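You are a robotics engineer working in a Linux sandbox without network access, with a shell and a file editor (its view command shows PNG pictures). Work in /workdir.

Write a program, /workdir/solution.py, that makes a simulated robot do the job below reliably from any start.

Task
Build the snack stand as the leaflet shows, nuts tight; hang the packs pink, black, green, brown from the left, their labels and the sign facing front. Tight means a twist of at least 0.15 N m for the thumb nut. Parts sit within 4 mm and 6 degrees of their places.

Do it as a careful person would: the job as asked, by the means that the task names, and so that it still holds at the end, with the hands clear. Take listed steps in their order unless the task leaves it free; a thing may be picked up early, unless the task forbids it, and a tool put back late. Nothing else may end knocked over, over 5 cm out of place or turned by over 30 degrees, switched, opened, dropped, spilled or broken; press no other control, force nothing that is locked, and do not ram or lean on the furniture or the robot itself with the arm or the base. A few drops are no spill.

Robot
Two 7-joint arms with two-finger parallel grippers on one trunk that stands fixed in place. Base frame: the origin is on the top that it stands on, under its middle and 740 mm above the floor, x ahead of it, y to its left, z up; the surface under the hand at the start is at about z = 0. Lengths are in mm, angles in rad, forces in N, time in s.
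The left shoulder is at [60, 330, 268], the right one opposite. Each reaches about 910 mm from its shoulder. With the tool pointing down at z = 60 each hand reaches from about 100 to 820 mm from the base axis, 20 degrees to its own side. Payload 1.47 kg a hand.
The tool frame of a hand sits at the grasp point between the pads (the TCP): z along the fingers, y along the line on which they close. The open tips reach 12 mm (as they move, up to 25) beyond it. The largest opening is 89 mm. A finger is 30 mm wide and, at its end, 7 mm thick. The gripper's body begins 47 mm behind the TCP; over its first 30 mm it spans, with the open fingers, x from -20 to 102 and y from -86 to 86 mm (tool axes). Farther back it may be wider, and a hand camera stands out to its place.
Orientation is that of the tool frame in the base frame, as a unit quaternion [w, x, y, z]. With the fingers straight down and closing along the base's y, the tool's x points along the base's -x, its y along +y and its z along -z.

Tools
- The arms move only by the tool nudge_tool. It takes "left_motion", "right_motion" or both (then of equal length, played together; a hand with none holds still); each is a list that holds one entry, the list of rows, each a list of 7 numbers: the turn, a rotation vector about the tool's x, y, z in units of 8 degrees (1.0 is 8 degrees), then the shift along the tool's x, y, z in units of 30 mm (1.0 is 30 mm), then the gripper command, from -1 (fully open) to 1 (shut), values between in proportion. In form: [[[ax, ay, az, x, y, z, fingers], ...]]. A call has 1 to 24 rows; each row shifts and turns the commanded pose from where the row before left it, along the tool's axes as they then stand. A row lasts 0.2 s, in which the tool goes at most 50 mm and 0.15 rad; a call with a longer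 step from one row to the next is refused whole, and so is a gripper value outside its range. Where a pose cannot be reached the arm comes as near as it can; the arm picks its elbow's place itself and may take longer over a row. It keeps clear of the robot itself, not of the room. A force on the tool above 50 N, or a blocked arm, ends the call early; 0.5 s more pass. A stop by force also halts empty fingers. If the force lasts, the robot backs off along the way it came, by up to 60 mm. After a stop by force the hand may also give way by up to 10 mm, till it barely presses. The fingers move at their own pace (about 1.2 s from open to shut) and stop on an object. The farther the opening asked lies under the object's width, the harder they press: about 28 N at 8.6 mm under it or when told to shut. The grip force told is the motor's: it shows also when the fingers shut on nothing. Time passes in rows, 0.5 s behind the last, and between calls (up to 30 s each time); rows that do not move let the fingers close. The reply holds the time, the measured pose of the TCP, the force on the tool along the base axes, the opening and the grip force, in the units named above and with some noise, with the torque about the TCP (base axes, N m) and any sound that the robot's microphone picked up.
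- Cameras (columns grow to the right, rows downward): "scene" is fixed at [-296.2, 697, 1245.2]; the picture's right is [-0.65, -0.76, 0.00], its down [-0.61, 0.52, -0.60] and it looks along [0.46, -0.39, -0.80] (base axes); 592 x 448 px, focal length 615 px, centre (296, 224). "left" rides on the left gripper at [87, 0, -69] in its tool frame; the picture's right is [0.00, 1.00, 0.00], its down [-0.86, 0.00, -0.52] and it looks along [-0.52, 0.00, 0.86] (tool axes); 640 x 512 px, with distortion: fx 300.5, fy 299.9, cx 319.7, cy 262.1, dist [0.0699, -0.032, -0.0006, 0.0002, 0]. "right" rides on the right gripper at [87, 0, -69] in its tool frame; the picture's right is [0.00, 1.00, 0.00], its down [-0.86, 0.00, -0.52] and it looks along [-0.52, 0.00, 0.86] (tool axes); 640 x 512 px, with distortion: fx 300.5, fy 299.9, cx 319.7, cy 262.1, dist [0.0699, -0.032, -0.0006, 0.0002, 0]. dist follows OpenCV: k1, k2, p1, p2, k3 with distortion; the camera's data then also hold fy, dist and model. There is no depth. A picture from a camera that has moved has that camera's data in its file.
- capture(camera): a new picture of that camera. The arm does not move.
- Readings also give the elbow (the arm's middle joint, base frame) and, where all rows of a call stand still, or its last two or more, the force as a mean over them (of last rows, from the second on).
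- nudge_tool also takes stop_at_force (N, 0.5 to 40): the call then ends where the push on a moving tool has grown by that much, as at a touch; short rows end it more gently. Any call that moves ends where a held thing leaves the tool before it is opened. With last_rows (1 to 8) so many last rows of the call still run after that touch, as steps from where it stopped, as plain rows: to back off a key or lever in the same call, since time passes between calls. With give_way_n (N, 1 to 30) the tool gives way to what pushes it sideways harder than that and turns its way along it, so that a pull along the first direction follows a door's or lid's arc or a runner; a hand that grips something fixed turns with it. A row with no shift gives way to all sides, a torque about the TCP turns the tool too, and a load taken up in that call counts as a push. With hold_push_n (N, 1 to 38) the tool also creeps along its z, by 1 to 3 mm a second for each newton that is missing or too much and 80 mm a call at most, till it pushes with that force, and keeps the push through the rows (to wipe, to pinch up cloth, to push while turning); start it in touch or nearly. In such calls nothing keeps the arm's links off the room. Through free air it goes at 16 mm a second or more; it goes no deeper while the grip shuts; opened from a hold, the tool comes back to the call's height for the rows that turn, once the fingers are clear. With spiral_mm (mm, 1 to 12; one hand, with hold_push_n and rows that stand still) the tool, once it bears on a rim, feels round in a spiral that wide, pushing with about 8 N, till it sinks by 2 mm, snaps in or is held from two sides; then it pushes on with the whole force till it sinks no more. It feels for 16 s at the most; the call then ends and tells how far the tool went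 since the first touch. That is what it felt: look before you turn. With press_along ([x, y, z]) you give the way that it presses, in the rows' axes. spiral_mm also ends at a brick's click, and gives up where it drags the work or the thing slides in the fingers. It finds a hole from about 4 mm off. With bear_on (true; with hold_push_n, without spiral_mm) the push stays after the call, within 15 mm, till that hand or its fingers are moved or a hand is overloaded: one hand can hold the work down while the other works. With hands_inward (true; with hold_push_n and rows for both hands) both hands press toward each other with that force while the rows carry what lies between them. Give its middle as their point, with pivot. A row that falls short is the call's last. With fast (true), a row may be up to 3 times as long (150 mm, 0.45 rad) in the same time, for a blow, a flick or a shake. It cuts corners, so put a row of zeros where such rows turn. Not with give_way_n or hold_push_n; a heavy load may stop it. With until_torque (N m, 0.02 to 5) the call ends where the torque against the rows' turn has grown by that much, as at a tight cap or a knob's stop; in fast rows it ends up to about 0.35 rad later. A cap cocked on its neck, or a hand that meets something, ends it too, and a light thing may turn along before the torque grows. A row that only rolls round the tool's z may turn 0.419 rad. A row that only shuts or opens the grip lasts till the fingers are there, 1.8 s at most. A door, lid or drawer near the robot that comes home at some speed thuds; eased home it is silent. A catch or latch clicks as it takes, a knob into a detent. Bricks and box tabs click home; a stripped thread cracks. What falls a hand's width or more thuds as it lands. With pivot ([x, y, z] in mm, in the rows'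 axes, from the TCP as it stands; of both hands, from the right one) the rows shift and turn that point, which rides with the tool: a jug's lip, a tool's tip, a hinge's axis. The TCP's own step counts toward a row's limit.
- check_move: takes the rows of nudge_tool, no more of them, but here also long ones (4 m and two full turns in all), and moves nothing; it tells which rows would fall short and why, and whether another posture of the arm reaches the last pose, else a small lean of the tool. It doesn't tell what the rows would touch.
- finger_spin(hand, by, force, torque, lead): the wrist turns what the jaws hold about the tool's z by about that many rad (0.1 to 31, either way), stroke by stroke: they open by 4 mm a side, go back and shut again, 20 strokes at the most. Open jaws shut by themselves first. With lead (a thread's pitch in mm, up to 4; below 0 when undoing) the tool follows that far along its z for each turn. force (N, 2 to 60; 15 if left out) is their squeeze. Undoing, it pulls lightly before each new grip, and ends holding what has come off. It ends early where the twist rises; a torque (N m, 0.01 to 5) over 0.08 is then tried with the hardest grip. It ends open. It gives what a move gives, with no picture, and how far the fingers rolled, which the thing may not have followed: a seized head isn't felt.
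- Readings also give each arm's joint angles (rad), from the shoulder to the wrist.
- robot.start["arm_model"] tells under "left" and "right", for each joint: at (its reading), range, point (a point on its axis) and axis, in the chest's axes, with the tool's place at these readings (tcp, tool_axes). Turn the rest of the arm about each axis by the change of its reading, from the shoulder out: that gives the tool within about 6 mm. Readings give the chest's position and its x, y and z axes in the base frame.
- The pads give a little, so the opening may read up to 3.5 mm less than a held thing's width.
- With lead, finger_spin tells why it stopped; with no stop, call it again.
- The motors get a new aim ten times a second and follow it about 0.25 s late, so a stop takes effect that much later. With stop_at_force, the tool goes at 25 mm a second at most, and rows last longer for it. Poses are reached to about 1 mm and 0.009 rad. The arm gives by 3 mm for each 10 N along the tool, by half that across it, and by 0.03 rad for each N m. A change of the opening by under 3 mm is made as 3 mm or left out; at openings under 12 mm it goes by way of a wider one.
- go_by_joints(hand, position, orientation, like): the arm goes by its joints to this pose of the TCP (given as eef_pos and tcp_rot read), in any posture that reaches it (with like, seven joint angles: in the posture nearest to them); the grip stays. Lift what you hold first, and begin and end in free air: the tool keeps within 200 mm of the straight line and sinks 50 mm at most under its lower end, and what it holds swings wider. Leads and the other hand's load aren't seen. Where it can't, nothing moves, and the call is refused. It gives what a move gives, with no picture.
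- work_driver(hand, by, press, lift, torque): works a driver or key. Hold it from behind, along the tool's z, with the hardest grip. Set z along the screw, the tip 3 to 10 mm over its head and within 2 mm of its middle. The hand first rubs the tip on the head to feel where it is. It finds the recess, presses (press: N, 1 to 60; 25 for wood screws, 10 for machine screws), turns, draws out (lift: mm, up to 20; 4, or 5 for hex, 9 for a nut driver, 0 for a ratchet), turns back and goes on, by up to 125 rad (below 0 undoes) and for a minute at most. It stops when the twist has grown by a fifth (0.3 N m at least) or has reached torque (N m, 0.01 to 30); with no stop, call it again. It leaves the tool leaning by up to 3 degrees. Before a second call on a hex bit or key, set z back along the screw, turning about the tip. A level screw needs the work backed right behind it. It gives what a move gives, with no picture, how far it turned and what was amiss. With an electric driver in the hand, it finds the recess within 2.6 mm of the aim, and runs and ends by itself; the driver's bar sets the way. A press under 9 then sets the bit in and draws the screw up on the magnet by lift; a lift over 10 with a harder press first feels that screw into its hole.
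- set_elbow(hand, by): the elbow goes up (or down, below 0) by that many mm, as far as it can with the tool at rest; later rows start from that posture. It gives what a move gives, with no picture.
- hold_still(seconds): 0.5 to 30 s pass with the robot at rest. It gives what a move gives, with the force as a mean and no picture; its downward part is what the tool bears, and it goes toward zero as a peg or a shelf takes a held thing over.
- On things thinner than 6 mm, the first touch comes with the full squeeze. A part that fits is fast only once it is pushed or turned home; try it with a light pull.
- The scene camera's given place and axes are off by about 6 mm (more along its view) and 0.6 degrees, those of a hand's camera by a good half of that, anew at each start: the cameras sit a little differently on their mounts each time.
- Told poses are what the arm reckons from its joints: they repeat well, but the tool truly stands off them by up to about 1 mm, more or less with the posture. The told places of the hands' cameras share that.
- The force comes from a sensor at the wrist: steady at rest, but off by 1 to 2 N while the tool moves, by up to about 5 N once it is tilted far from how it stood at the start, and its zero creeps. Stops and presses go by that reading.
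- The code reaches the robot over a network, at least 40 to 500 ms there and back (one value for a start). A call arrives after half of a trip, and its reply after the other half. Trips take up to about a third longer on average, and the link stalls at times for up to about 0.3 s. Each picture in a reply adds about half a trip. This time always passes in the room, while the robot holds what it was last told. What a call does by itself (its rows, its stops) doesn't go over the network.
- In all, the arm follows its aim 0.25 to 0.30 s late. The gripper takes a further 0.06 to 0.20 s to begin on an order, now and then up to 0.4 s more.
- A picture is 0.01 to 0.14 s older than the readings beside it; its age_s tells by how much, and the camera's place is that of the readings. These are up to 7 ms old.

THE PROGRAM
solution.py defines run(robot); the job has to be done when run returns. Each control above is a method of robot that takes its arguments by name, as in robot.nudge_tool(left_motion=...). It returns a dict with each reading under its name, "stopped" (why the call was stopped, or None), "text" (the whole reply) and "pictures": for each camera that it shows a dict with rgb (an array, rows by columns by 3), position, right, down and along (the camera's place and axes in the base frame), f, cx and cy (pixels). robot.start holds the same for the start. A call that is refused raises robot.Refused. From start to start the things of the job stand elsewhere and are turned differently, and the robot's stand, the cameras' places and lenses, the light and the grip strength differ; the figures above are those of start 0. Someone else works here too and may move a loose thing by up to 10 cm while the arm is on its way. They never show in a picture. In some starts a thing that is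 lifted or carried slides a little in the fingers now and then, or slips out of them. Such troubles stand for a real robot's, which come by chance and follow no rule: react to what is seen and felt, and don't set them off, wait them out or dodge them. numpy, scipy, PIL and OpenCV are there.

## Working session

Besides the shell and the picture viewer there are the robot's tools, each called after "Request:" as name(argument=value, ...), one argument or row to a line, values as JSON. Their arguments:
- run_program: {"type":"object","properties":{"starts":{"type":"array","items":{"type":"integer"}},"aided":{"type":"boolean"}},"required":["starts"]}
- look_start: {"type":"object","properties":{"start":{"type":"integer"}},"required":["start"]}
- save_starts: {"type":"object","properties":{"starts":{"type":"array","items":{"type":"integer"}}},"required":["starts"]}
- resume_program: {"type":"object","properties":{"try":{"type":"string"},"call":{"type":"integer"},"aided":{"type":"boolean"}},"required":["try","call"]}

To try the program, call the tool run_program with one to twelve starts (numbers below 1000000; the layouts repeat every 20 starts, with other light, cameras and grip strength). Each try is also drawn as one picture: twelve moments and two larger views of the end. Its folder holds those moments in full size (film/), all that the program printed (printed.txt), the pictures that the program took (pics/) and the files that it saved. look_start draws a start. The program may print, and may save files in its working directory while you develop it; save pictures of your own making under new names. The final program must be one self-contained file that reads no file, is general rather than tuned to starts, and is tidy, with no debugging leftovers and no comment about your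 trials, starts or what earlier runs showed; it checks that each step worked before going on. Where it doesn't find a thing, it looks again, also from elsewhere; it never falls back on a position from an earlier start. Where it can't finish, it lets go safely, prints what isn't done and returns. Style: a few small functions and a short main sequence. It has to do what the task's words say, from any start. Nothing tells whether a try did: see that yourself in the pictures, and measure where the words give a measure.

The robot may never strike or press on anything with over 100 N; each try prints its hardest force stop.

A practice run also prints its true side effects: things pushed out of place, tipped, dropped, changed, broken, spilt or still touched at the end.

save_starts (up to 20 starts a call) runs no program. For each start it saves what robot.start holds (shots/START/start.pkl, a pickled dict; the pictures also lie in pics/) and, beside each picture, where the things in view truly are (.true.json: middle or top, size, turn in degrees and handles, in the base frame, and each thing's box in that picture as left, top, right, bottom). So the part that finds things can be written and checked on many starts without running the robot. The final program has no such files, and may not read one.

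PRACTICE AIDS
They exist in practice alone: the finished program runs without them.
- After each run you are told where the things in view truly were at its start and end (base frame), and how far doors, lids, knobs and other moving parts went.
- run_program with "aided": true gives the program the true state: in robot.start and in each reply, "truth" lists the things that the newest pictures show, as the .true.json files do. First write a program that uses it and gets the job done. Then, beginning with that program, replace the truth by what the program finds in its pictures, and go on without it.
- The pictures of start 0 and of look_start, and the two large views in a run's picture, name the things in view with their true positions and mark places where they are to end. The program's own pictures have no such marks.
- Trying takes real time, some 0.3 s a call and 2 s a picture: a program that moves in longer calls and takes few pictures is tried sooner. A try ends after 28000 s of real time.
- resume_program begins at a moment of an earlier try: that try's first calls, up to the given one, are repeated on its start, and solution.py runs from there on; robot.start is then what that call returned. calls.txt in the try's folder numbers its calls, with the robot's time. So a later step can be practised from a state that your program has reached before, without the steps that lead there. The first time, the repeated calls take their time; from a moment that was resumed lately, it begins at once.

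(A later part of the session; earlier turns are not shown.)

Request:
run_program(
  starts=[181,183,184,185,189,190,193,194,195,196,198,199],
  aided=true,
)

```text
start 181: the program ran to its end; ended at 1344 s after 590 calls; force stops 0; side effects: none; picture: runs/034_start181/film.png
truly, at the start (base frame, mm): stand base middle [234.0, -68.0, 18.0], turned -88.0 degrees; post middle [418.0, 322.0, 101.0], turned -86.0 degrees; post middle [422.0, 258.0, 101.0], turned -86.0 degrees; notched rail middle [356.0, -54.0, 29.0], turned 92.0 degrees; stand sign middle [431.0, -30.0, 50.0], turned -86.0 degrees; hook middle [256.0, 312.0, 27.0], turned -86.0 degrees; pink wafer hang pack middle [306.0, -396.0, 77.0], turned -100.0 degrees; hook middle [260.0, 248.0, 27.0], turned -86.0 degrees; spiral biscuit hang pack middle [184.0, -375.0, 77.0], turned -100.0 degrees; hook middle [366.0, 369.0, 30.0], turned 12.0 degrees; green wafer hang pack middle [367.0, -406.0, 77.0], turned -100.0 degrees; hook middle [394.0, 174.0, 16.0], turned 9.0 degrees; chocolate wafer hang pack middle [245.0, -386.0, 77.0], turned -100.0 degrees; thumb nut middle [191.0, 308.0, 10.0], turned -86.0 degrees; rail rest middle [395.0, -32.0, 13.0], turned -86.0 degrees; pouch tray middle [276.0, -391.0, 9.0], turned -100.0 degrees
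truly, at the end (base frame, mm): stand base middle [234.0, -68.0, 18.0], turned -88.0 degrees; post middle [249.0, 122.0, 103.0], turned -173.0 degrees; post middle [260.0, -257.0, 103.0], turned 156.0 degrees; notched rail middle [260.0, -68.0, 193.0], turned -89.0 degrees; stand sign middle [272.0, -66.0, 231.0], turned -89.0 degrees; hook middle [228.0, 61.0, 195.0], turned -89.0 degrees; pink wafer hang pack middle [225.0, 61.0, 122.0], turned -88.0 degrees; hook middle [230.0, -25.0, 195.0], turned -89.0 degrees; spiral biscuit hang pack middle [227.0, -25.0, 122.0], turned -88.0 degrees; hook middle [232.0, -111.0, 195.0], turned -89.0 degrees; green wafer hang pack middle [230.0, -110.0, 122.0], turned -88.0 degrees; hook middle [234.0, -197.0, 195.0], turned -89.0 degrees; chocolate wafer hang pack middle [232.0, -197.0, 122.0], turned -89.0 degrees; thumb nut middle [248.0, 122.0, 192.0], turned -66.0 degrees; thumb nut middle [259.0, -257.0, 192.0], turned -95.0 degrees
black pack: it slipped from the right hand

start 183: the program ran to its end; ended at 1341 s after 585 calls; force stops 0; side effects: none; picture: runs/034_start183/film.png
truly, at the start (base frame, mm): stand base middle [285.0, -51.0, 18.0], turned -88.0 degrees; post middle [465.0, 329.0, 101.0], turned -83.0 degrees; post middle [473.0, 265.0, 101.0], turned -83.0 degrees; notched rail middle [428.0, -34.0, 29.0], turned -89.0 degrees; stand sign middle [485.0, -33.0, 50.0], turned -89.0 degrees; hook middle [202.0, 369.0, 9.0], turned 160.0 degrees; pink wafer hang pack middle [342.0, -372.0, 77.0], turned -77.0 degrees; hook middle [311.0, 246.0, 27.0], turned -83.0 degrees; spiral biscuit hang pack middle [221.0, -400.0, 77.0], turned -77.0 degrees; hook middle [378.0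, 318.0, 26.0], turned -83.0 degrees; green wafer hang pack middle [403.0, -358.0, 77.0], turned -77.0 degrees; hook middle [386.0, 255.0, 26.0], turned -83.0 degrees; chocolate wafer hang pack middle [282.0, -386.0, 77.0], turned -77.0 degrees; thumb nut middle [240.0, 301.0, 10.0], turned -83.0 degrees; thumb nut middle [247.0, 238.0, 10.0], turned -83.0 degrees; rail rest middle [449.0, -34.0, 13.0], turned -89.0 degrees
truly, at the end (base frame, mm): stand base middle [286.0, -51.0, 18.0], turned -88.0 degrees; post middle [300.0, 140.0, 103.0], turned -172.0 degrees; post middle [315.0, -239.0, 103.0], turned -174.0 degrees; notched rail middle [313.0, -50.0, 193.0], turned -88.0 degrees; stand sign middle [330.0, -49.0, 231.0], turned -88.0 degrees; hook middle [290.0, -180.0, 195.0], turned -88.0 degrees; pink wafer hang pack middle [276.0, 78.0, 123.0], turned -86.0 degrees; hook middle [280.0, 78.0, 195.0], turned -88.0 degrees; spiral biscuit hang pack middle [279.0, -9.0, 123.0], turned -86.0 degrees; hook middle [286.0, -94.0, 195.0], turned -88.0 degrees; green wafer hang pack middle [283.0, -94.0, 123.0], turned -87.0 degrees; hook middle [283.0, -8.0, 195.0], turned -88.0 degrees; chocolate wafer hang pack middle [288.0, -179.0, 123.0], turned -88.0 degrees; thumb nut middle [315.0, -239.0, 192.0], turned -20.0 degrees; thumb nut middle [300.0, 140.0, 192.0], turned -82.0 degrees
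thumb nut: the thumb nut was missed

start 184: the program ran to its end; ended at 1858 s after 784 calls; force stops 0; side effects: none; picture: runs/034_start184/film.png
truly, at the start (base frame, mm): stand base middle [281.0, -69.0, 18.0], turned -97.0 degrees; post middle [475.0, 305.0, 101.0], turned -93.0 degrees; post middle [471.0, 242.0, 101.0], turned -93.0 degrees; notched rail middle [427.0, -83.0, 29.0], turned -90.0 degrees; stand sign middle [485.0, -83.0, 50.0], turned -90.0 degrees; hook middle [394.0, 334.0, 24.0], turned -38.0 degrees; pink wafer hang pack middle [376.0, -386.0, 77.0], turned -89.0 degrees; hook middle [355.0, 175.0, 9.0], turned 11.0 degrees; spiral biscuit hang pack middle [252.0, -387.0, 77.0], turned -89.0 degrees; hook middle [257.0, 275.0, 20.0], turned -93.0 degrees; green wafer hang pack middle [438.0, -386.0, 77.0], turned -89.0 degrees; hook middle [384.0, 247.0, 26.0], turned -93.0 degrees; chocolate wafer hang pack middle [314.0, -387.0, 77.0], turned -89.0 degrees; thumb nut middle [239.0, 318.0, 10.0], turned 54.0 degrees; thumb nut middle [248.0, 222.0, 10.0], turned 161.0 degrees; pouch tray middle [345.0, -387.0, 9.0], turned -89.0 degrees
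truly, at the end (base frame, mm): stand base middle [282.0, -69.0, 18.0], turned -97.0 degrees; post middle [325.0, 117.0, 103.0], turned 170.0 degrees; post middle [282.0, -260.0, 103.0], turned 178.0 degrees; notched rail middle [309.0, -73.0, 193.0], turned -97.0 degrees; stand sign middle [325.0, -76.0, 231.0], turned -97.0 degrees; hook middle [276.0, -112.0, 195.0], turned -97.0 degrees; pink wafer hang pack middle [294.0, 59.0, 123.0], turned -97.0 degrees; hook middle [286.0, -27.0, 195.0], turned -97.0 degrees; spiral biscuit hang pack middle [283.0, -26.0, 123.0], turned -97.0 degrees; hook middle [265.0, -198.0, 195.0], turned -97.0 degrees; green wafer hang pack middle [274.0, -112.0, 123.0], turned -96.0 degrees; hook middle [296.0, 58.0, 195.0], turned -97.0 degrees; chocolate wafer hang pack middle [264.0, -197.0, 123.0], turned -98.0 degrees; thumb nut middle [325.0, 117.0, 192.0], turned -78.0 degrees; thumb nut middle [281.0, -260.0, 192.0], turned -163.0 degrees
thumb nut: stopped (left hand): the held thing left the tool; the commanded pose is now the measured one
thumb nut: it slipped from the left hand
thumb nut: the thumb nut was missed
hook: the hook doesn't go in
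green pack: it slipped from the right hand

start 185: the program ran to its end; ended at 1468 s after 593 calls; force stops 0; side effects: none; picture: runs/034_start185/film.png
truly, at the start (base frame, mm): stand base middle [228.0, 23.0, 18.0], turned -88.0 degrees; post middle [412.0, 357.0, 101.0], turned -90.0 degrees; post middle [412.0, 293.0, 101.0], turned -90.0 degrees; notched rail middle [362.0, -35.0, 29.0], turned -85.0 degrees; stand sign middle [419.0, -30.0, 50.0], turned -85.0 degrees; hook middle [256.0, 380.0, 9.0], turned 112.0 degrees; pink wafer hang pack middle [335.0, -338.0, 77.0], turned -85.0 degrees; hook middle [250.0, 293.0, 27.0], turned -90.0 degrees; spiral biscuit hang pack middle [211.0, -348.0, 77.0], turned -85.0 degrees; hook middle [325.0, 408.0, 30.0], turned -39.0 degrees; green wafer hang pack middle [397.0, -332.0, 77.0], turned -85.0 degrees; hook middle [325.0, 293.0, 26.0], turned -90.0 degrees; chocolate wafer hang pack middle [274.0, -343.0, 77.0], turned -85.0 degrees; thumb nut middle [185.0, 357.0, 10.0], turned -90.0 degrees; thumb nut middle [185.0, 293.0, 10.0], turned -90.0 degrees; rail rest middle [383.0, -33.0, 13.0], turned -85.0 degrees
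truly, at the end (base frame, mm): stand base middle [228.0, 23.0, 18.0], turned -88.0 degrees; post middle [245.0, 213.0, 103.0], turned 138.0 degrees; post middle [256.0, -166.0, 103.0], turned -176.0 degrees; notched rail middle [256.0, 23.0, 193.0], turned -89.0 degrees; stand sign middle [273.0, 25.0, 231.0], turned -89.0 degrees; hook middle [231.0, -106.0, 195.0], turned -89.0 degrees; pink wafer hang pack middle [222.0, 151.0, 123.0], turned -88.0 degrees; hook middle [227.0, 66.0, 195.0], turned -89.0 degrees; spiral biscuit hang pack middle [224.0, 66.0, 123.0], turned -89.0 degrees; hook middle [229.0, -20.0, 195.0], turned -89.0 degrees; green wafer hang pack middle [226.0, -20.0, 123.0], turned -88.0 degrees; hook middle [224.0, 151.0, 195.0], turned -89.0 degrees; chocolate wafer hang pack middle [230.0, -107.0, 123.0], turned -89.0 degrees; thumb nut middle [256.0, -166.0, 192.0], turned -83.0 degrees; thumb nut middle [244.0, 213.0, 192.0], turned -133.0 degrees
post: it slipped from the left hand

start 189: the program ran to its end; ended at 1329 s after 544 calls; force stops 0; side effects: none; picture: runs/034_start189/film.png
truly, at the start (base frame, mm): stand base middle [244.0, -26.0, 18.0], turned -91.0 degrees; post middle [442.0, 338.0, 101.0], turned -96.0 degrees; post middle [435.0, 274.0, 101.0], turned -96.0 degrees; notched rail middle [372.0, -6.0, 29.0], turned -88.0 degrees; stand sign middle [429.0, -5.0, 50.0], turned -88.0 degrees; hook middle [281.0, 358.0, 20.0], turned 28.0 degrees; pink wafer hang pack middle [330.0, -363.0, 77.0], turned -99.0 degrees; hook middle [273.0, 291.0, 27.0], turned -96.0 degrees; spiral biscuit hang pack middle [207.0, -344.0, 77.0], turned -99.0 degrees; hook middle [402.0, 316.0, 13.0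], turned -109.0 degrees; green wafer hang pack middle [391.0, -373.0, 77.0], turned -99.0 degrees; hook middle [348.0, 283.0, 26.0], turned -98.0 degrees; chocolate wafer hang pack middle [269.0, -354.0, 77.0], turned -99.0 degrees; thumb nut middle [226.0, 253.0, 8.0], turned 44.0 degrees; rail rest middle [393.0, -6.0, 13.0], turned -88.0 degrees; pouch tray middle [299.0, -358.0, 9.0], turned -99.0 degrees
truly, at the end (base frame, mm): stand base middle [244.0, -26.0, 18.0], turned -91.0 degrees; post middle [269.0, 164.0, 103.0], turned 168.0 degrees; post middle [263.0, -216.0, 103.0], turned 170.0 degrees; notched rail middle [272.0, -27.0, 193.0], turned -91.0 degrees; stand sign middle [288.0, -28.0, 231.0], turned -91.0 degrees; hook middle [246.0, 103.0, 195.0], turned -91.0 degrees; pink wafer hang pack middle [242.0, 103.0, 123.0], turned -90.0 degrees; hook middle [241.0, -155.0, 195.0], turned -91.0 degrees; spiral biscuit hang pack middle [242.0, 17.0, 123.0], turned -91.0 degrees; hook middle [242.0, -69.0, 195.0], turned -91.0 degrees; green wafer hang pack middle [241.0, -69.0, 123.0], turned -91.0 degrees; hook middle [244.0, 16.0, 195.0], turned -91.0 degrees; chocolate wafer hang pack middle [240.0, -155.0, 123.0], turned -91.0 degrees; thumb nut middle [263.0, -216.0, 192.0], turned 75.0 degrees; thumb nut middle [269.0, 164.0, 192.0], turned 14.0 degrees

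start 190: the program ran to its end; ended at 1152 s after 487 calls; force stops 0; side effects: none; picture: runs/034_start190/film.png
truly, at the start (base frame, mm): stand base middle [223.0, 11.0, 18.0], turned -94.0 degrees; post middle [413.0, 355.0, 101.0], turned -89.0 degrees; post middle [414.0, 291.0, 101.0], turned -89.0 degrees; notched rail middle [366.0, 0.0, 29.0], turned -90.0 degrees; stand sign middle [423.0, 0.0, 50.0], turned -90.0 degrees; hook middle [250.0, 351.0, 27.0], turned -89.0 degrees; pink wafer hang pack middle [307.0, -367.0, 77.0], turned -101.0 degrees; hook middle [251.0, 287.0, 27.0], turned -89.0 degrees; spiral biscuit hang pack middle [185.0, -343.0, 77.0], turned -101.0 degrees; hook middle [325.0, 353.0, 26.0], turned -89.0 degrees; green wafer hang pack middle [368.0, -379.0, 77.0], turned -101.0 degrees; hook middle [326.0, 289.0, 26.0], turned -89.0 degrees; chocolate wafer hang pack middle [247.0, -355.0, 77.0], turned -101.0 degrees; thumb nut middle [170.0, 328.0, 10.0], turned -162.0 degrees; thumb nut middle [187.0, 285.0, 10.0], turned -89.0 degrees; pouch tray middle [277.0, -361.0, 9.0], turned -101.0 degrees
truly, at the end (base frame, mm): stand base middle [223.0, 11.0, 18.0], turned -94.0 degrees; post middle [258.0, 199.0, 103.0], turned 170.0 degrees; post middle [231.0, -180.0, 103.0], turned 165.0 degrees; notched rail middle [251.0, 8.0, 193.0], turned -94.0 degrees; stand sign middle [268.0, 6.0, 231.0], turned -94.0 degrees; hook middle [213.0, -118.0, 195.0], turned -94.0 degrees; pink wafer hang pack middle [230.0, 139.0, 123.0], turned -91.0 degrees; hook middle [220.0, -33.0, 195.0], turned -94.0 degrees; spiral biscuit hang pack middle [224.0, 54.0, 123.0], turned -94.0 degrees; hook middle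 [226.0, 54.0, 195.0], turned -94.0 degrees; green wafer hang pack middle [217.0, -32.0, 123.0], turned -94.0 degrees; hook middle [232.0, 139.0, 195.0], turned -94.0 degrees; chocolate wafer hang pack middle [213.0, -118.0, 123.0], turned -94.0 degrees; thumb nut middle [258.0, 199.0, 192.0], turned 139.0 degrees; thumb nut middle [231.0, -180.0, 192.0], turned -115.0 degrees

start 193: the program ran to its end; ended at 1222 s after 531 calls; force stops 0; side effects: none; picture: runs/034_start193/film.png
truly, at the start (base frame, mm): stand base middle [239.0, 5.0, 18.0], turned -93.0 degrees; post middle [412.0, 357.0, 101.0], turned -90.0 degrees; post middle [412.0, 293.0, 101.0], turned -90.0 degrees; notched rail middle [388.0, -13.0, 29.0], turned -90.0 degrees; stand sign middle [445.0, -13.0, 50.0], turned -90.0 degrees; hook middle [250.0, 357.0, 27.0], turned -90.0 degrees; pink wafer hang pack middle [337.0, -339.0, 77.0], turned -91.0 degrees; hook middle [346.0, 240.0, 9.0], turned -17.0 degrees; spiral biscuit hang pack middle [213.0, -336.0, 77.0], turned -91.0 degrees; hook middle [346.0, 390.0, 20.0], turned -120.0 degrees; green wafer hang pack middle [399.0, -340.0, 77.0], turned -91.0 degrees; hook middle [325.0, 293.0, 26.0], turned -90.0 degrees; chocolate wafer hang pack middle [276.0, -338.0, 77.0], turned -91.0 degrees; thumb nut middle [159.0, 365.0, 9.0], turned -31.0 degrees; thumb nut middle [188.0, 273.0, 10.0], turned 56.0 degrees; rail rest middle [409.0, -13.0, 13.0], turned -90.0 degrees
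truly, at the end (base frame, mm): stand base middle [240.0, 5.0, 18.0], turned -93.0 degrees; post middle [272.0, 193.0, 103.0], turned 170.0 degrees; post middle [251.0, -185.0, 103.0], turned 168.0 degrees; notched rail middle [268.0, 3.0, 193.0], turned -93.0 degrees; stand sign middle [284.0, 2.0, 231.0], turned -93.0 degrees; hook middle [236.0, -38.0, 195.0], turned -93.0 degrees; pink wafer hang pack middle [244.0, 135.0, 123.0], turned -93.0 degrees; hook middle [242.0, 48.0, 195.0], turned -93.0 degrees; spiral biscuit hang pack middle [239.0, 48.0, 123.0], turned -93.0 degrees; hook middle [231.0, -123.0, 195.0], turned -93.0 degrees; green wafer hang pack middle [233.0, -37.0, 123.0], turned -93.0 degrees; hook middle [247.0, 134.0, 195.0], turned -93.0 degrees; chocolate wafer hang pack middle [230.0, -123.0, 123.0], turned -94.0 degrees; thumb nut middle [272.0, 193.0, 192.0], turned -79.0 degrees; thumb nut middle [251.0, -185.0, 192.0], turned -16.0 degrees

start 194: the program ran to its end; ended at 1566 s after 711 calls; force stops 0; side effects: show sign is still touched; picture: runs/034_start194/film.png
truly, at the start (base frame, mm): stand base middle [249.0, -86.0, 18.0], turned 93.0 degrees; post middle [413.0, 307.0, 101.0], turned -90.0 degrees; post middle [413.0, 243.0, 101.0], turned -90.0 degrees; notched rail middle [374.0, -31.0, 29.0], turned -92.0 degrees; stand sign middle [431.0, -33.0, 50.0], turned -92.0 degrees; hook middle [241.0, 336.0, 20.0], turned 128.0 degrees; pink wafer hang pack middle [308.0, -419.0, 77.0], turned -104.0 degrees; hook middle [269.0, 201.0, 16.0], turned -91.0 degrees; spiral biscuit hang pack middle [188.0, -388.0, 77.0], turned -104.0 degrees; hook middle [312.0, 367.0, 9.0], turned -165.0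 degrees; green wafer hang pack middle [368.0, -435.0, 77.0], turned -104.0 degrees; hook middle [325.0, 243.0, 26.0], turned -90.0 degrees; chocolate wafer hang pack middle [249.0, -404.0, 77.0], turned -104.0 degrees; thumb nut middle [185.0, 307.0, 10.0], turned -90.0 degrees; thumb nut middle [185.0, 243.0, 10.0], turned -90.0 degrees; rail rest middle [396.0, -32.0, 13.0], turned -92.0 degrees
truly, at the end (base frame, mm): stand base middle [249.0, -86.0, 18.0], turned 93.0 degrees; post middle [239.0, -276.0, 103.0], turned -172.0 degrees; post middle [219.0, 103.0, 103.0], turned -154.0 degrees; notched rail middle [223.0, -88.0, 193.0], turned 93.0 degrees; stand sign middle [290.0, -65.0, 295.0], turned 159.0 degrees; hook middle [250.0, -42.0, 195.0], turned 93.0 degrees; pink wafer hang pack middle [262.0, -215.0, 122.0], turned 93.0 degrees; hook middle [259.0, -215.0, 195.0], turned 93.0 degrees; spiral biscuit hang pack middle [257.0, -128.0, 122.0], turned 92.0 degrees; hook middle [245.0, 43.0, 195.0], turned 93.0 degrees; green wafer hang pack middle [252.0, -43.0, 122.0], turned 92.0 degrees; hook middle [254.0, -129.0, 195.0], turned 93.0 degrees; chocolate wafer hang pack middle [247.0, 43.0, 122.0], turned 93.0 degrees; thumb nut middle [240.0, -276.0, 192.0], turned -133.0 degrees; thumb nut middle [220.0, 103.0, 192.0], turned -71.0 degrees; rail rest middle [395.0, -32.0, 13.0], turned -92.0 degrees
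sign: the sign doesn't go in
sign: the sign doesn't go in
sign: the sign doesn't go home
sign: row 1 steps farther than a row can; nothing moved
CRASH RuntimeError('dev: 3 failures')

start 195: the program ran to its end; ended at 1224 s after 543 calls; force stops 0; side effects: none; picture: runs/034_start195/film.png
truly, at the start (base frame, mm): stand base middle [249.0, -17.0, 18.0], turned -91.0 degrees; post middle [412.0, 357.0, 101.0], turned -90.0 degrees; post middle [412.0, 293.0, 101.0], turned -90.0 degrees; notched rail middle [379.0, 9.0, 29.0], turned -91.0 degrees; stand sign middle [436.0, 8.0, 50.0], turned -91.0 degrees; hook middle [249.0, 357.0, 27.0], turned -90.0 degrees; pink wafer hang pack middle [334.0, -331.0, 77.0], turned -84.0 degrees; hook middle [355.0, 251.0, 16.0], turned 111.0 degrees; spiral biscuit hang pack middle [211.0, -343.0, 77.0], turned -84.0 degrees; hook middle [425.0, 415.0, 9.0], turned 157.0 degrees; green wafer hang pack middle [396.0, -324.0, 77.0], turned -84.0 degrees; hook middle [318.0, 351.0, 20.0], turned -179.0 degrees; chocolate wafer hang pack middle [273.0, -337.0, 77.0], turned -84.0 degrees; thumb nut middle [198.0, 397.0, 9.0], turned -14.0 degrees; thumb nut middle [220.0, 282.0, 10.0], turned 139.0 degrees; rail rest middle [400.0, 8.0, 13.0], turned -91.0 degrees
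truly, at the end (base frame, mm): stand base middle [249.0, -17.0, 18.0], turned -91.0 degrees; post middle [274.0, 172.0, 103.0], turned -164.0 degrees; post middle [268.0, -207.0, 103.0], turned 177.0 degrees; notched rail middle [276.0, -18.0, 193.0], turned -91.0 degrees; stand sign middle [293.0, -18.0, 231.0], turned -91.0 degrees; hook middle [250.0, 112.0, 195.0], turned -91.0 degrees; pink wafer hang pack middle [247.0, 112.0, 123.0], turned -90.0 degrees; hook middle [247.0, -60.0, 195.0], turned -91.0 degrees; spiral biscuit hang pack middle [246.0, 27.0, 123.0], turned -91.0 degrees; hook middle [245.0, -146.0, 195.0], turned -91.0 degrees; green wafer hang pack middle [245.0, -60.0, 123.0], turned -90.0 degrees; hook middle [249.0, 26.0, 195.0], turned -91.0 degrees; chocolate wafer hang pack middle [244.0, -146.0, 123.0], turned -91.0 degrees; thumb nut middle [273.0, 172.0, 192.0], turned -151.0 degrees; thumb nut middle [268.0, -207.0, 192.0], turned -74.0 degrees

start 196: the program ran to its end; ended at 1192 s after 540 calls; force stops 0; side effects: none; picture: runs/034_start196/film.png
truly, at the start (base frame, mm): stand base middle [299.0, -104.0, 18.0], turned -91.0 degrees; post middle [474.0, 234.0, 101.0], turned -90.0 degrees; post middle [474.0, 170.0, 101.0], turned -90.0 degrees; notched rail middle [435.0, -88.0, 29.0], turned -89.0 degrees; stand sign middle [493.0, -88.0, 50.0], turned -89.0 degrees; hook middle [290.0, 240.0, 20.0], turned -134.0 degrees; pink wafer hang pack middle [384.0, -441.0, 77.0], turned -83.0 degrees; hook middle [311.0, 170.0, 27.0], turned -90.0 degrees; spiral biscuit hang pack middle [261.0, -455.0, 77.0], turned -83.0 degrees; hook middle [386.0, 234.0, 26.0], turned -90.0 degrees;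 green wafer hang pack middle [446.0, -434.0, 77.0], turned -83.0 degrees; hook middle [386.0, 170.0, 26.0], turned -90.0 degrees; chocolate wafer hang pack middle [323.0, -448.0, 77.0], turned -83.0 degrees; thumb nut middle [217.0, 228.0, 8.0], turned -44.0 degrees; thumb nut middle [246.0, 169.0, 10.0], turned -90.0 degrees; leaflet middle [638.0, 118.0, 133.0], turned -91.0 degrees
truly, at the end (base frame, mm): stand base middle [299.0, -104.0, 18.0], turned -91.0 degrees; post middle [324.0, 85.0, 103.0], turned -175.0 degrees; post middle [318.0, -294.0, 103.0], turned 176.0 degrees; notched rail middle [327.0, -105.0, 193.0], turned -91.0 degrees; stand sign middle [343.0, -106.0, 231.0], turned -91.0 degrees; hook middle [299.0, -62.0, 195.0], turned -91.0 degrees; pink wafer hang pack middle [298.0, 24.0, 123.0], turned -90.0 degrees; hook middle [301.0, 24.0, 195.0], turned -91.0 degrees; spiral biscuit hang pack middle [296.0, -61.0, 123.0], turned -90.0 degrees; hook middle [295.0, -234.0, 195.0], turned -91.0 degrees; green wafer hang pack middle [294.0, -148.0, 123.0], turned -90.0 degrees; hook middle [297.0, -148.0, 195.0], turned -91.0 degrees; chocolate wafer hang pack middle [293.0, -234.0, 123.0], turned -91.0 degrees; thumb nut middle [317.0, -294.0, 192.0], turned -43.0 degrees; thumb nut middle [324.0, 85.0, 192.0], turned -54.0 degrees

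start 198: the program ran to its end; ended at 1157 s after 487 calls; force stops 0; side effects: none; picture: runs/034_start198/film.png
truly, at the start (base frame, mm): stand base middle [234.0, -127.0, 18.0], turned -85.0 degrees; post middle [418.0, 245.0, 101.0], turned -92.0 degrees; post middle [416.0, 181.0, 101.0], turned -92.0 degrees; notched rail middle [369.0, -112.0, 29.0], turned -92.0 degrees; stand sign middle [426.0, -114.0, 50.0], turned -92.0 degrees; hook middle [205.0, 251.0, 20.0], turned -158.0 degrees; pink wafer hang pack middle [308.0, -467.0, 77.0], turned -105.0 degrees; hook middle [253.0, 188.0, 27.0], turned -92.0 degrees; spiral biscuit hang pack middle [188.0, -436.0, 77.0], turned -105.0 degrees; hook middle [331.0, 249.0, 26.0], turned -92.0 degrees; green wafer hang pack middle [368.0, -483.0, 77.0], turned -105.0 degrees; hook middle [328.0, 185.0, 26.0], turned -92.0 degrees; chocolate wafer hang pack middle [249.0, -452.0, 77.0], turned -105.0 degrees; thumb nut middle [374.0, 290.0, 8.0], turned 25.0 degrees; thumb nut middle [188.0, 191.0, 10.0], turned -92.0 degrees; leaflet middle [579.0, 158.0, 133.0], turned -86.0 degrees
truly, at the end (base frame, mm): stand base middle [234.0, -127.0, 18.0], turned -85.0 degrees; post middle [238.0, 63.0, 103.0], turned -175.0 degrees; post middle [273.0, -315.0, 103.0], turned 139.0 degrees; notched rail middle [261.0, -126.0, 193.0], turned -85.0 degrees; stand sign middle [278.0, -125.0, 231.0], turned -85.0 degrees; hook middle [244.0, -258.0, 195.0], turned -85.0 degrees; pink wafer hang pack middle [219.0, 0.0, 123.0], turned -85.0 degrees; hook middle [237.0, -171.0, 195.0], turned -85.0 degrees; spiral biscuit hang pack middle [226.0, -86.0, 123.0], turned -83.0 degrees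; hook middle [221.0, 0.0, 195.0], turned -85.0 degrees; green wafer hang pack middle [234.0, -171.0, 123.0], turned -84.0 degrees; hook middle [229.0, -86.0, 195.0], turned -85.0 degrees; chocolate wafer hang pack middle [243.0, -257.0, 123.0], turned -85.0 degrees; thumb nut middle [273.0, -315.0, 192.0], turned 73.0 degrees; thumb nut middle [237.0, 63.0, 192.0], turned 32.0 degrees

start 199: the program ran to its end; ended at 77 s after 27 calls; force stops 0; side effects: none; picture: runs/034_start199/film.png
truly, at the start (base frame, mm): stand base middle [271.0, 58.0, 18.0], turned -91.0 degrees; post middle [465.0, 389.0, 101.0], turned -90.0 degrees; post middle [465.0, 325.0, 101.0], turned -90.0 degrees; notched rail middle [432.0, 44.0, 29.0], turned -90.0 degrees; stand sign middle [489.0, 44.0, 50.0], turned -90.0 degrees; hook middle [291.0, 391.0, 20.0], turned -49.0 degrees; pink wafer hang pack middle [359.0, -289.0, 77.0], turned -82.0 degrees; hook middle [303.0, 324.0, 27.0], turned -90.0 degrees; spiral biscuit hang pack middle [236.0, -305.0, 77.0], turned -82.0 degrees; hook middle [410.0, 415.0, 20.0], turned -115.0 degrees; green wafer hang pack middle [420.0, -281.0, 77.0], turned -82.0 degrees; hook middle [378.0, 324.0, 26.0], turned -90.0 degrees; chocolate wafer hang pack middle [298.0, -297.0, 77.0], turned -82.0 degrees; thumb nut middle [223.0, 419.0, 10.0], turned 134.0 degrees; thumb nut middle [238.0, 324.0, 10.0], turned -90.0 degrees; pouch tray middle [328.0, -293.0, 9.0], turned -82.0 degrees
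truly, at the end (base frame, mm): stand base middle [271.0, 58.0, 18.0], turned -91.0 degrees; post middle [465.0, 389.0, 101.0], turned -90.0 degrees; post middle [465.0, 325.0, 101.0], turned -90.0 degrees; notched rail middle [432.0, 44.0, 29.0], turned -90.0 degrees; stand sign middle [489.0, 44.0, 50.0], turned -90.0 degrees; hook middle [291.0, 391.0, 20.0], turned -49.0 degrees; pink wafer hang pack middle [359.0, -289.0, 77.0], turned -82.0 degrees; hook middle [303.0, 324.0, 27.0], turned -90.0 degrees; spiral biscuit hang pack middle [236.0, -305.0, 77.0], turned -82.0 degrees; hook middle [410.0, 415.0, 20.0], turned -115.0 degrees; green wafer hang pack middle [420.0, -281.0, 77.0], turned -82.0 degrees; hook middle [378.0, 324.0, 26.0], turned -90.0 degrees; chocolate wafer hang pack middle [298.0, -297.0, 77.0], turned -82.0 degrees; thumb nut middle [223.0, 419.0, 10.0], turned 134.0 degrees; thumb nut middle [238.0, 324.0, 10.0], turned -90.0 degrees; pouch tray middle [328.0, -293.0, 9.0], turned -82.0 degrees
CRASH Failed('stopped (right hand): the arm was blocked (forearm on something outside); the commanded pose is now the measured one')
```

```bash
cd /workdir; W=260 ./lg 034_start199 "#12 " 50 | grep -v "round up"
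```

```text
 #12 r nudge1 t19.4 p[431.1 -167.6 281.6] y-0.0 z[-0.002 -0.002] w88.9/0 F[0.1 -0.1 0.] M[0.02 0.01 0.] 
 #13 r go_by t21.4 p[394.6 -60. 379.6] y0.1 z[-0.279 -0.002] w88.9/0 F[-0.2 -0.2 -0.3] [0.8 0.1 -0.2 1.5 0.2 1.8 -2.6] UNLIKE [0.6 0.1 -0.1 1.5 0.2 1.8 -2.5] 
 #14 picture 014r
 #15 r go_by t24.1 p[329.4 -344.1 379.8] y-90.1 z[0. 0.274] w88.9/0 F[0.1 0. -0.3] [-0.2 -0.6 -0.1 2.2 0.2 1.7 -1.8] 
 #16 picture 016r
 #17 r go_by t28.1 p[285.5 -220. 379.8] y-179.9 z[0.275 -0.002] w88.9/0 F[0.5 0. 0.3] [0.3 -1. 0.2 2.4 0. 1.5 0.4] 
 #18 picture 018r
 #19 r nudge1 t30.5 p[285.3 -220. 379.4] y-179.9 z[0.275 -0.002] w14.0/0 F[0.5 0. 0.3] M[0. 0.09 0.] 
 #20 picture 020r
 #21 r nudge1 t33.5 p[285.3 -220. 379.3] y-179.9 z[0.275 -0.002] w88.9/0 F[0.5 0. 0.3] M[0. 0.09 0.] 
 #22 r go_by t35.8 p[159.8 -330.5 600.2] y119.9 z[0.004 -0.] w88.9/0 F[0. 0. -0.1] [-0. -0.6 0. 1.3 0. 2.4 1.] 
 * base spot 2 [270.3 57.6 0.] y-1.3 z[0. -0.] 0.8
 * parts board spot 2 [463.9 355.3 0.] y0.2 z[0. 0.] 0.65
 * rail spot 12 [425.6 43.6 14.] y-0.1 z[-0. 0.] 0.82
 * sign spot 1 [490.5 42.8 5.] y-0.0 z[-0.034 -0.] 0.69
 * leaflet spot 16 [544.7 407.6 5.3] y-1.1 z[0.49 -0.005] 0.87
 #23 r go_by t67.9 p[255.7 -323.8 550.5] y136.3 z[-0.106 0.01] w88.9/0 F[0. 0.1 -0.1] [0. -0.5 0. 1.5 0. 2.3 0.8] 
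 #24 r go_by t70.0 p[236.3 -338.6 532.1] y137.8 z[-0.12 0.01] w88.9/0 F[-0.1 0. 0.1] [-0. -0.6 -0. 1.6 0. 2.2 0.7] 
 #25 r go_by t71.8 p[391.6 -291.7 316.5] y179.9 z[-0.403 0.002] w88.9/0 F[-0.5 0. -0.4] [0.1 -0.1 -0. 1.9 0. 1.8 0.1] 
 #26 picture 026r
 #27 r go_by t77.0 p[248.4 -292.3 321.3] y-11.8 z[0.353 -0.027] w88.9/0 F[0.2 0.4 0.4] [0.3 -1.4 0. 2.7 -0.1 1.5 -2.6] UNLIKE [0.3 -1.5 0. 2.8 -0.1 1.4 -2.8] stopped (right hand): the arm was blocked (forearm on something outside); the commanded pose is now th
Traceback (most recent call last):
 File "solution.py", line 5, in run
 try: _run(robot)
 ~~~~^^^^^^^
 File "/workdir/exp.py", line 2, in run
 drive(robot)
 ~~~~~^^^^^^^
 File "/workdir/src/zdev.py", line 62, in drive
 else: job=Job(robot); survey(job); checkpoint(job,'s0')
 ~~~~~~^^^^^
 File "/workdir/src/i_job.py", line 94, in survey
 search(job.packs, tray_views(job, pictures[-3:]))
 ~~~~~~^^^^^^^^^^^^^^^^^^^^^^^^^^^^^^^^^^^^^^^^^^^
 File "/workdir/src/i_job.py", line 55, in search
 for pictures in views:
 ^^^^^
 File "/workdir/src/i_job.py", line 76, in tray_views
 yield look(job.right, middle, 280 + turned, 40, turned + np.array([180, 0, 150, 30, -150, -30]))
 ~~~~^^^^^^^^^^^^^^^^^^^^^^^^^^^^^^^^^^^^^^^^^^^^^^^^^^^^^^^^^^^^^^^^^^^^^^^^^^^^^^^^^^^^^^
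 File "/workdir/src/g_find.py", line 57, in look
 and arm.travel(viewing(target, distance + farther, yaw, lean + lower_down)):
 ~~~~~~~~~~^^^^^^^^^^^^^^^^^^^^^^^^^^^^^^^^^^^^^^^^^^^^^^^^^^^^^^^^^^^^^
 File "/workdir/src/d_arm.py", line 177, in travel
```

```bash
cd /workdir; W=200 ./lg 034_start194 "-- step 15" 100 | grep -v "go_by" | head -70
```

```text
-- step 15 set_sign
 #488 l nudge1 t1242.7 p[160.3 329.7 600.1] y-120.1 z[-0.002 -0.001] w14.0/0 F[-0.8 -0.2 -0.1] M[0.03 -0.12 0.01] 
 #495 picture 495l
 * sign check [432.9 -32.9 5.] y-2.0 z[-0.037 0.001] 0.89 [0.116 -0.715 0.026 0.019 -0.648 -0.093]
 #496 l nudge5 t1256.5 p[426.5 -127.1 126.7] y88.2 z[0.037 -0.003] w14.0/0 F[-1.1 -0.4 0.5] M[0.06 -0.17 0.01] saf6 
 #497 l nudge9 t1259.2 p[426.4 -127.5 101.7] y88.2 z[0.037 -0.003] w14.0/0 F[-1.1 -0.1 0.3] M[0.04 -0.15 0.01] saf6 
 #498 l nudge1 t1260.8 p[426.4 -127.4 101.7] y88.1 z[0.037 -0.003] w3.5/25 F[-0.9 -0.3 0.3] M[0.05 -0.16 -0.02] 
 #499 l nudge9 t1263.5 p[425.9 -128. 134.9] y88.2 z[0.037 -0.003] w3.5/26 F[-0.9 -0.2 -0.5] M[0.01 -0.12 0.02] 
 #500 l nudge9 t1266.0 p[425.9 -127.2 312.7] y88.2 z[0.037 -0.003] w3.5/26 F[-0.8 -0.3 -0.3] M[0.02 -0.12 0.01] 
 #508 picture 508l
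 * sign in hand [202.2 -90.1 250.2] y-176.8 z[0.018 -0.007] 0.62 [0.28 0.142 -0.384 1.406 0.427 -0.089]
 * sign slid? [201.5 -91.5 237.5] y-176.9 z[0.035 -0.021] 0.81 [-2.51 0.971 10.99 2.311 1.283 0.013]
 #509 l nudge1 t1279.9 p[196.6 7. 358.] y-86.9 z[0.046 -0.019] w3.5/26 F[-0.8 -0.1 -0.6] M[0.05 -0.12 0.01] 
 #510 r nudge1 t1280.8 p[159.8 -329.8 599.9] y120.0 z[0.002 0.003] w14.0/0 F[-0.5 -0.1 0.1] M[0.02 -0.05 -0.02] 
 #512 picture 512r
 * sign check [205.8 -87. 250.1] y-176.9 z[-0.06 -0.001] 0.71 [-2.105 -3.845 0.084 0.166 3.067 0.014]
 #513 r nudge5 t1285.5 p[205.4 -181.9 371.9] y92.9 z[0.058 -0.003] w14.0/0 F[-0.3 0.1 0.2] M[-0.01 -0.02 -0.01] saf6 
 #514 r nudge9 t1288.0 p[204.6 -182. 346.4] y92.9 z[0.058 -0.003] w14.0/0 F[-0.6 -0.1 0.2] M[0.02 -0.05 -0.01] saf6 
 #515 r nudge1 t1289.6 p[204.8 -182.1 346.5] y92.7 z[0.055 -0.003] w3.5/25 F[0.8 0.1 0.2] M[0.01 0.02 -0.09] 
 #516 l nudge1 t1290.5 p[196.1 6.8 357.6] y-87.3 z[0.049 -0.019] w3.5/25 F[-2.1 -0.1 -0.4] M[0.02 -0.15 -0.17] 
 #516 r nudge1 t1290.5 p[204.7 -182. 346.5] y92.7 z[0.055 -0.003] w3.5/25 F[0.9 0.1 0.2] M[0.03 0.02 -0.09] 
 #517 l nudge3 t1291.9 p[166. 6.9 327.3] y-87.0 z[0.05 -0.02] w3.5/25 F[-2.5 -0.5 -0.5] M[0.12 -0.1 -0.19] 
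 #517 r nudge3 t1291.9 p[175.1 -181.9 316.3] y92.8 z[0.058 -0.003] w3.5/26 F[1.4 0. 0.3] M[-0.02 -0.01 -0.19] 
 #518 picture 518l
 * sign in hand [173.8 -90.5 220.4] y-177.4 z[-0.019 0.006] 0.72 [0.805 -0.099 0.09 -0.659 -0.407 0.459]
 * rail check [228. -86.8 178.3] y-176.8 z[0.006 0.] 0.7 [-1.462 -1.157 -0.105 0.006 -0.752 0.062]
 #519 picture 519r
 * sign in hand [175.4 -87.4 219.8] y-177.1 z[-0.063 0.035] 0.87 [-3.068 0.775 -3.493 0.054 2.042 0.195]
 * rail check [226.9 -87.2 178.] y-176.8 z[0.014 0.] 0.7 [1.113 0.288 -0.284 -0.021 -0.412 0.021]
 * rims [198.832 72.817 208.229] [213.633 -252.235 208.229] 325.39
 #520 l nudge2 t1294.2 p[200.4 8.9 325.4] y-87.0 z[0.032 -0.039] w3.5/25 F[-3.1 1.1 0.6] M[-0.01 -0.16 -0.23] 
 #520 r nudge2 t1294.2 p[209.4 -180.3 317.8] y92.9 z[0.043 -0.022] w3.5/25 F[1.6 -1.2 0.] M[-0.1 -0.03 -0.22] 
 #521 l nudge17 t1296.7 p[200.3 8.9 319.3] y-87.2 z[0.033 -0.037] w3.5/25 F[-2.3 0.1 -0.4] M[0.06 -0.18 -0.18] saf3.5 stopped in row 9 (right hand): F
 #521 r nudge17 t1296.7 p[208.9 -180.2 311.2] y92.8 z[0.04 -0.019] w3.5/25 F[1. -0.2 0.5] M[0.05 0.02 -0.06] saf3.5 stopped in row 9 (right hand): F
 * enter 8.7
 #522 l nudge1 t1297.7 p[200.7 9.1 322.2] y-87.3 z[0.033 -0.037] w3.5/25 F[-2.7 0.2 -0.2] M[0. -0.18 -0.22] 
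 #522 r nudge1 t1297.7 p[209.3 -180.1 314.4] y92.7 z[0.041 -0.02] w3.5/26 F[1.3 -0.1 0.] M[0.01 0.02 -0.09] 
 #523 l nudge1 t1298.6 p[200.8 9.2 322.] y-87.2 z[0.033 -0.037] w3.5/26 F[-2.7 0. -0.1] M[-0.02 -0.2 -0.2] 
 #523 r nudge1 t1298.6 p[209.5 -180. 314.1] y92.7 z[0.039 -0.02] w3.5/26 F[1.2 0.1 0.] M[0.04 0.03 -0.08] 
 #524 l nudge14 t1302.2 p[201.2 8.5 310.4] y-87.1 z[0.033 -0.037] w3.5/25 F[-2.1 0.7 -0.1] M[0.06 -0.2 -0.14] saf3.5 stopped in row 14 (right hand): F
 #524 r nudge14 t1302.2 p[210.4 -180.6 302.5] y92.8 z[0.039 -0.02] w3.5/25 F[0.6 -1.1 0.] M[0.04 0.01 -0.02] saf3.5 stopped in row 14 (right hand): F
 * enter -0.2
 #525 l nudge1 t1303.2 p[201.1 7.8 310.3] y-87.3 z[0.032 -0.039] w3.5/26 F[-2.8 1.3 0.2] M[0.03 -0.18 -0.21] 
 #525 r nudge1 t1303.2 p[209.8 -181.3 302.3] y92.7 z[0.039 -0.02] w3.5/25 F[1.3 -1.7 0.1] M[0.05 0. -0.09] 
 #526 l nudge11 t1305.0 p[201.4 7.8 306.8] y-87.2 z[0.033 -0.037] w3.5/25 F[-2.2 0.3 0.3] M[0.1 -0.15 -0.17] saf3.5 stopped in row 6 (right hand): F
 #526 r nudge11 t1305.0 p[210. -181.3 298.8] y92.7 z[0.04 -0.019] w3.5/26 F[1. -0.7 0.4] M[0.08 0.02 -0.06] saf3.5 stopped in row 6 (right hand): F
 * enter 5.19
 #527 l nudge1 t1306.0 p[201.5 7.9 309.4] y-87.4 z[0.032 -0.039] w3.5/25 F[-2.7 2.9 -0.2] M[0.04 -0.16 -0.23] 
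 #527 r nudge1 t1306.0 p[209.9 -181.4 301.4] y92.7 z[0.04 -0.022] w3.5/25 F[1.4 -3.4 -0.1] M[0.09 0.01 -0.08] 
 #528 l nudge1 t1306.9 p[201.4 7.4 310.2] y-87.2 z[0.031 -0.037] w3.5/26 F[-2.3 0.7 -0.7] M[0.09 -0.17 -0.19] 
 #528 r nudge1 t1306.9 p[210.2 -181.4 302.1] y92.7 z[0.04 -0.022] w3.5/25 F[0.9 -1.2 0.4] M[0.11 0.01 -0.06] 
 #529 l nudge11 t1309.1 p[201.5 8. 306.9] y-87.2 z[0.033 -0.035] w3.5/25 F[-2. 0. 0.4] M[0.19 -0.17 -0.16] saf3.5 stopped in row 7 (left hand): F
 #529 r nudge11 t1309.1 p[210.3 -181.1 298.2] y92.7 z[0.039 -0.017] w3.5/25 F[0.1 -0.2 0.3] M[0.04 -0.06 0.] saf3.5 stopped in row 7 (left hand): F
 * enter 5.29
 #530 l nudge1 t1310.0 p[202. 8.4 309.2] y-87.2 z[0.033 -0.037] w3.5/25 F[-2.9 1.3 -1.] M[0.07 -0.14 -0.19] 
 #530 r nudge1 t1310.0 p[210.8 -180.7 301.2] y92.9 z[0.04 -0.019] w3.5/25 F[1.8 -1.6 0.7] M[0.21 0.03 -0.21] 
 #531 l nudge1 t1311.0 p[201.7 8.8 310.] y-87.3 z[0.031 -0.035] w3.5/26 F[-2.4 2.1 -0.8] M[0.09 -0.11 -0.22] 
 #531 r nudge1 t1311.0 p[210.1 -180.4 301.5] y92.7 z[0.04 -0.019] w3.5/25 F[1.2 -2. 0.3] M[0.08 -0.02 -0.08] 
 #532 l nudge11 t1313.2 p[201.7 8.8 306.5] y-87.4 z[0.033 -0.032] w3.5/25 F[-1.5 0.3 0.] M[0.04 -0.13 -0.1] saf3.5 stopped in row 7 (left hand): F
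 #532 r nudge11 t1313.2 p[210.5 -180.3 297.1] y92.6 z[0.039 -0.015] w3.5/26 F[0.2 -0.3 -0.1] M[0.05 -0.02 -0.02] saf3.5 stopped in row 7 (left hand): F
 * enter 4.91
 #533 l nudge1 t1314.1 p[201.7 8.4 308.7] y-87.2 z[0.032 -0.036] w3.5/25 F[-2. 1.7 -1.8] M[0.22 -0.16 -0.19] 
 #533 r nudge1 t1314.1 p[210.5 -180.7 300.1] y92.7 z[0.04 -0.019] w3.5/26 F[0.7 -2. 1.6] M[0.16 0.02 -0.03] 
 #534 l nudge1 t1315.1 p[202. 6.8 310.2] y-87.3 z[0.032 -0.036] w3.5/25 F[-2.6 1.5 -1.7] M[0.22 -0.17 -0.24] 
 #534 r nudge1 t1315.1 p[210.3 -182.2 301.6] y92.6 z[0.04 -0.019] w3.5/25 F[1.3 -1.8 1.7] M[0.15 0.03 -0.07] 
 #535 l nudge11 t1317.3 p[202.2 6.5 306.7] y-87.2 z[0.032 -0.033] w3.5/25 F[-1.9 -0.2 -0.1] M[0.35 -0.15 -0.18] saf3.5 stopped in row 7 (left hand): F
 #535 r nudge11 t1317.3 p[210.9 -182.8 297.6] y92.7 z[0.04 -0.016] w3.5/26 F[0.4 0. 0.9] M[-0.04 -0.01 0.] saf3.5 stopped in row 7 (left hand): F
 * enter 5.07
 #536 l nudge1 t1318.2 p[201.6 6.7 309.1] y-87.2 z[0.032 -0.039] w3.5/25 F[-2.9 0.1 -1.2] M[0.16 -0.16 -0.18] 
 #536 r nudge1 t1318.2 p[210. -182.4 301.] y92.8 z[0.042 -0.02] w3.5/25 F[1.7 0. 1.] M[0.06 0.03 -0.21] 
```

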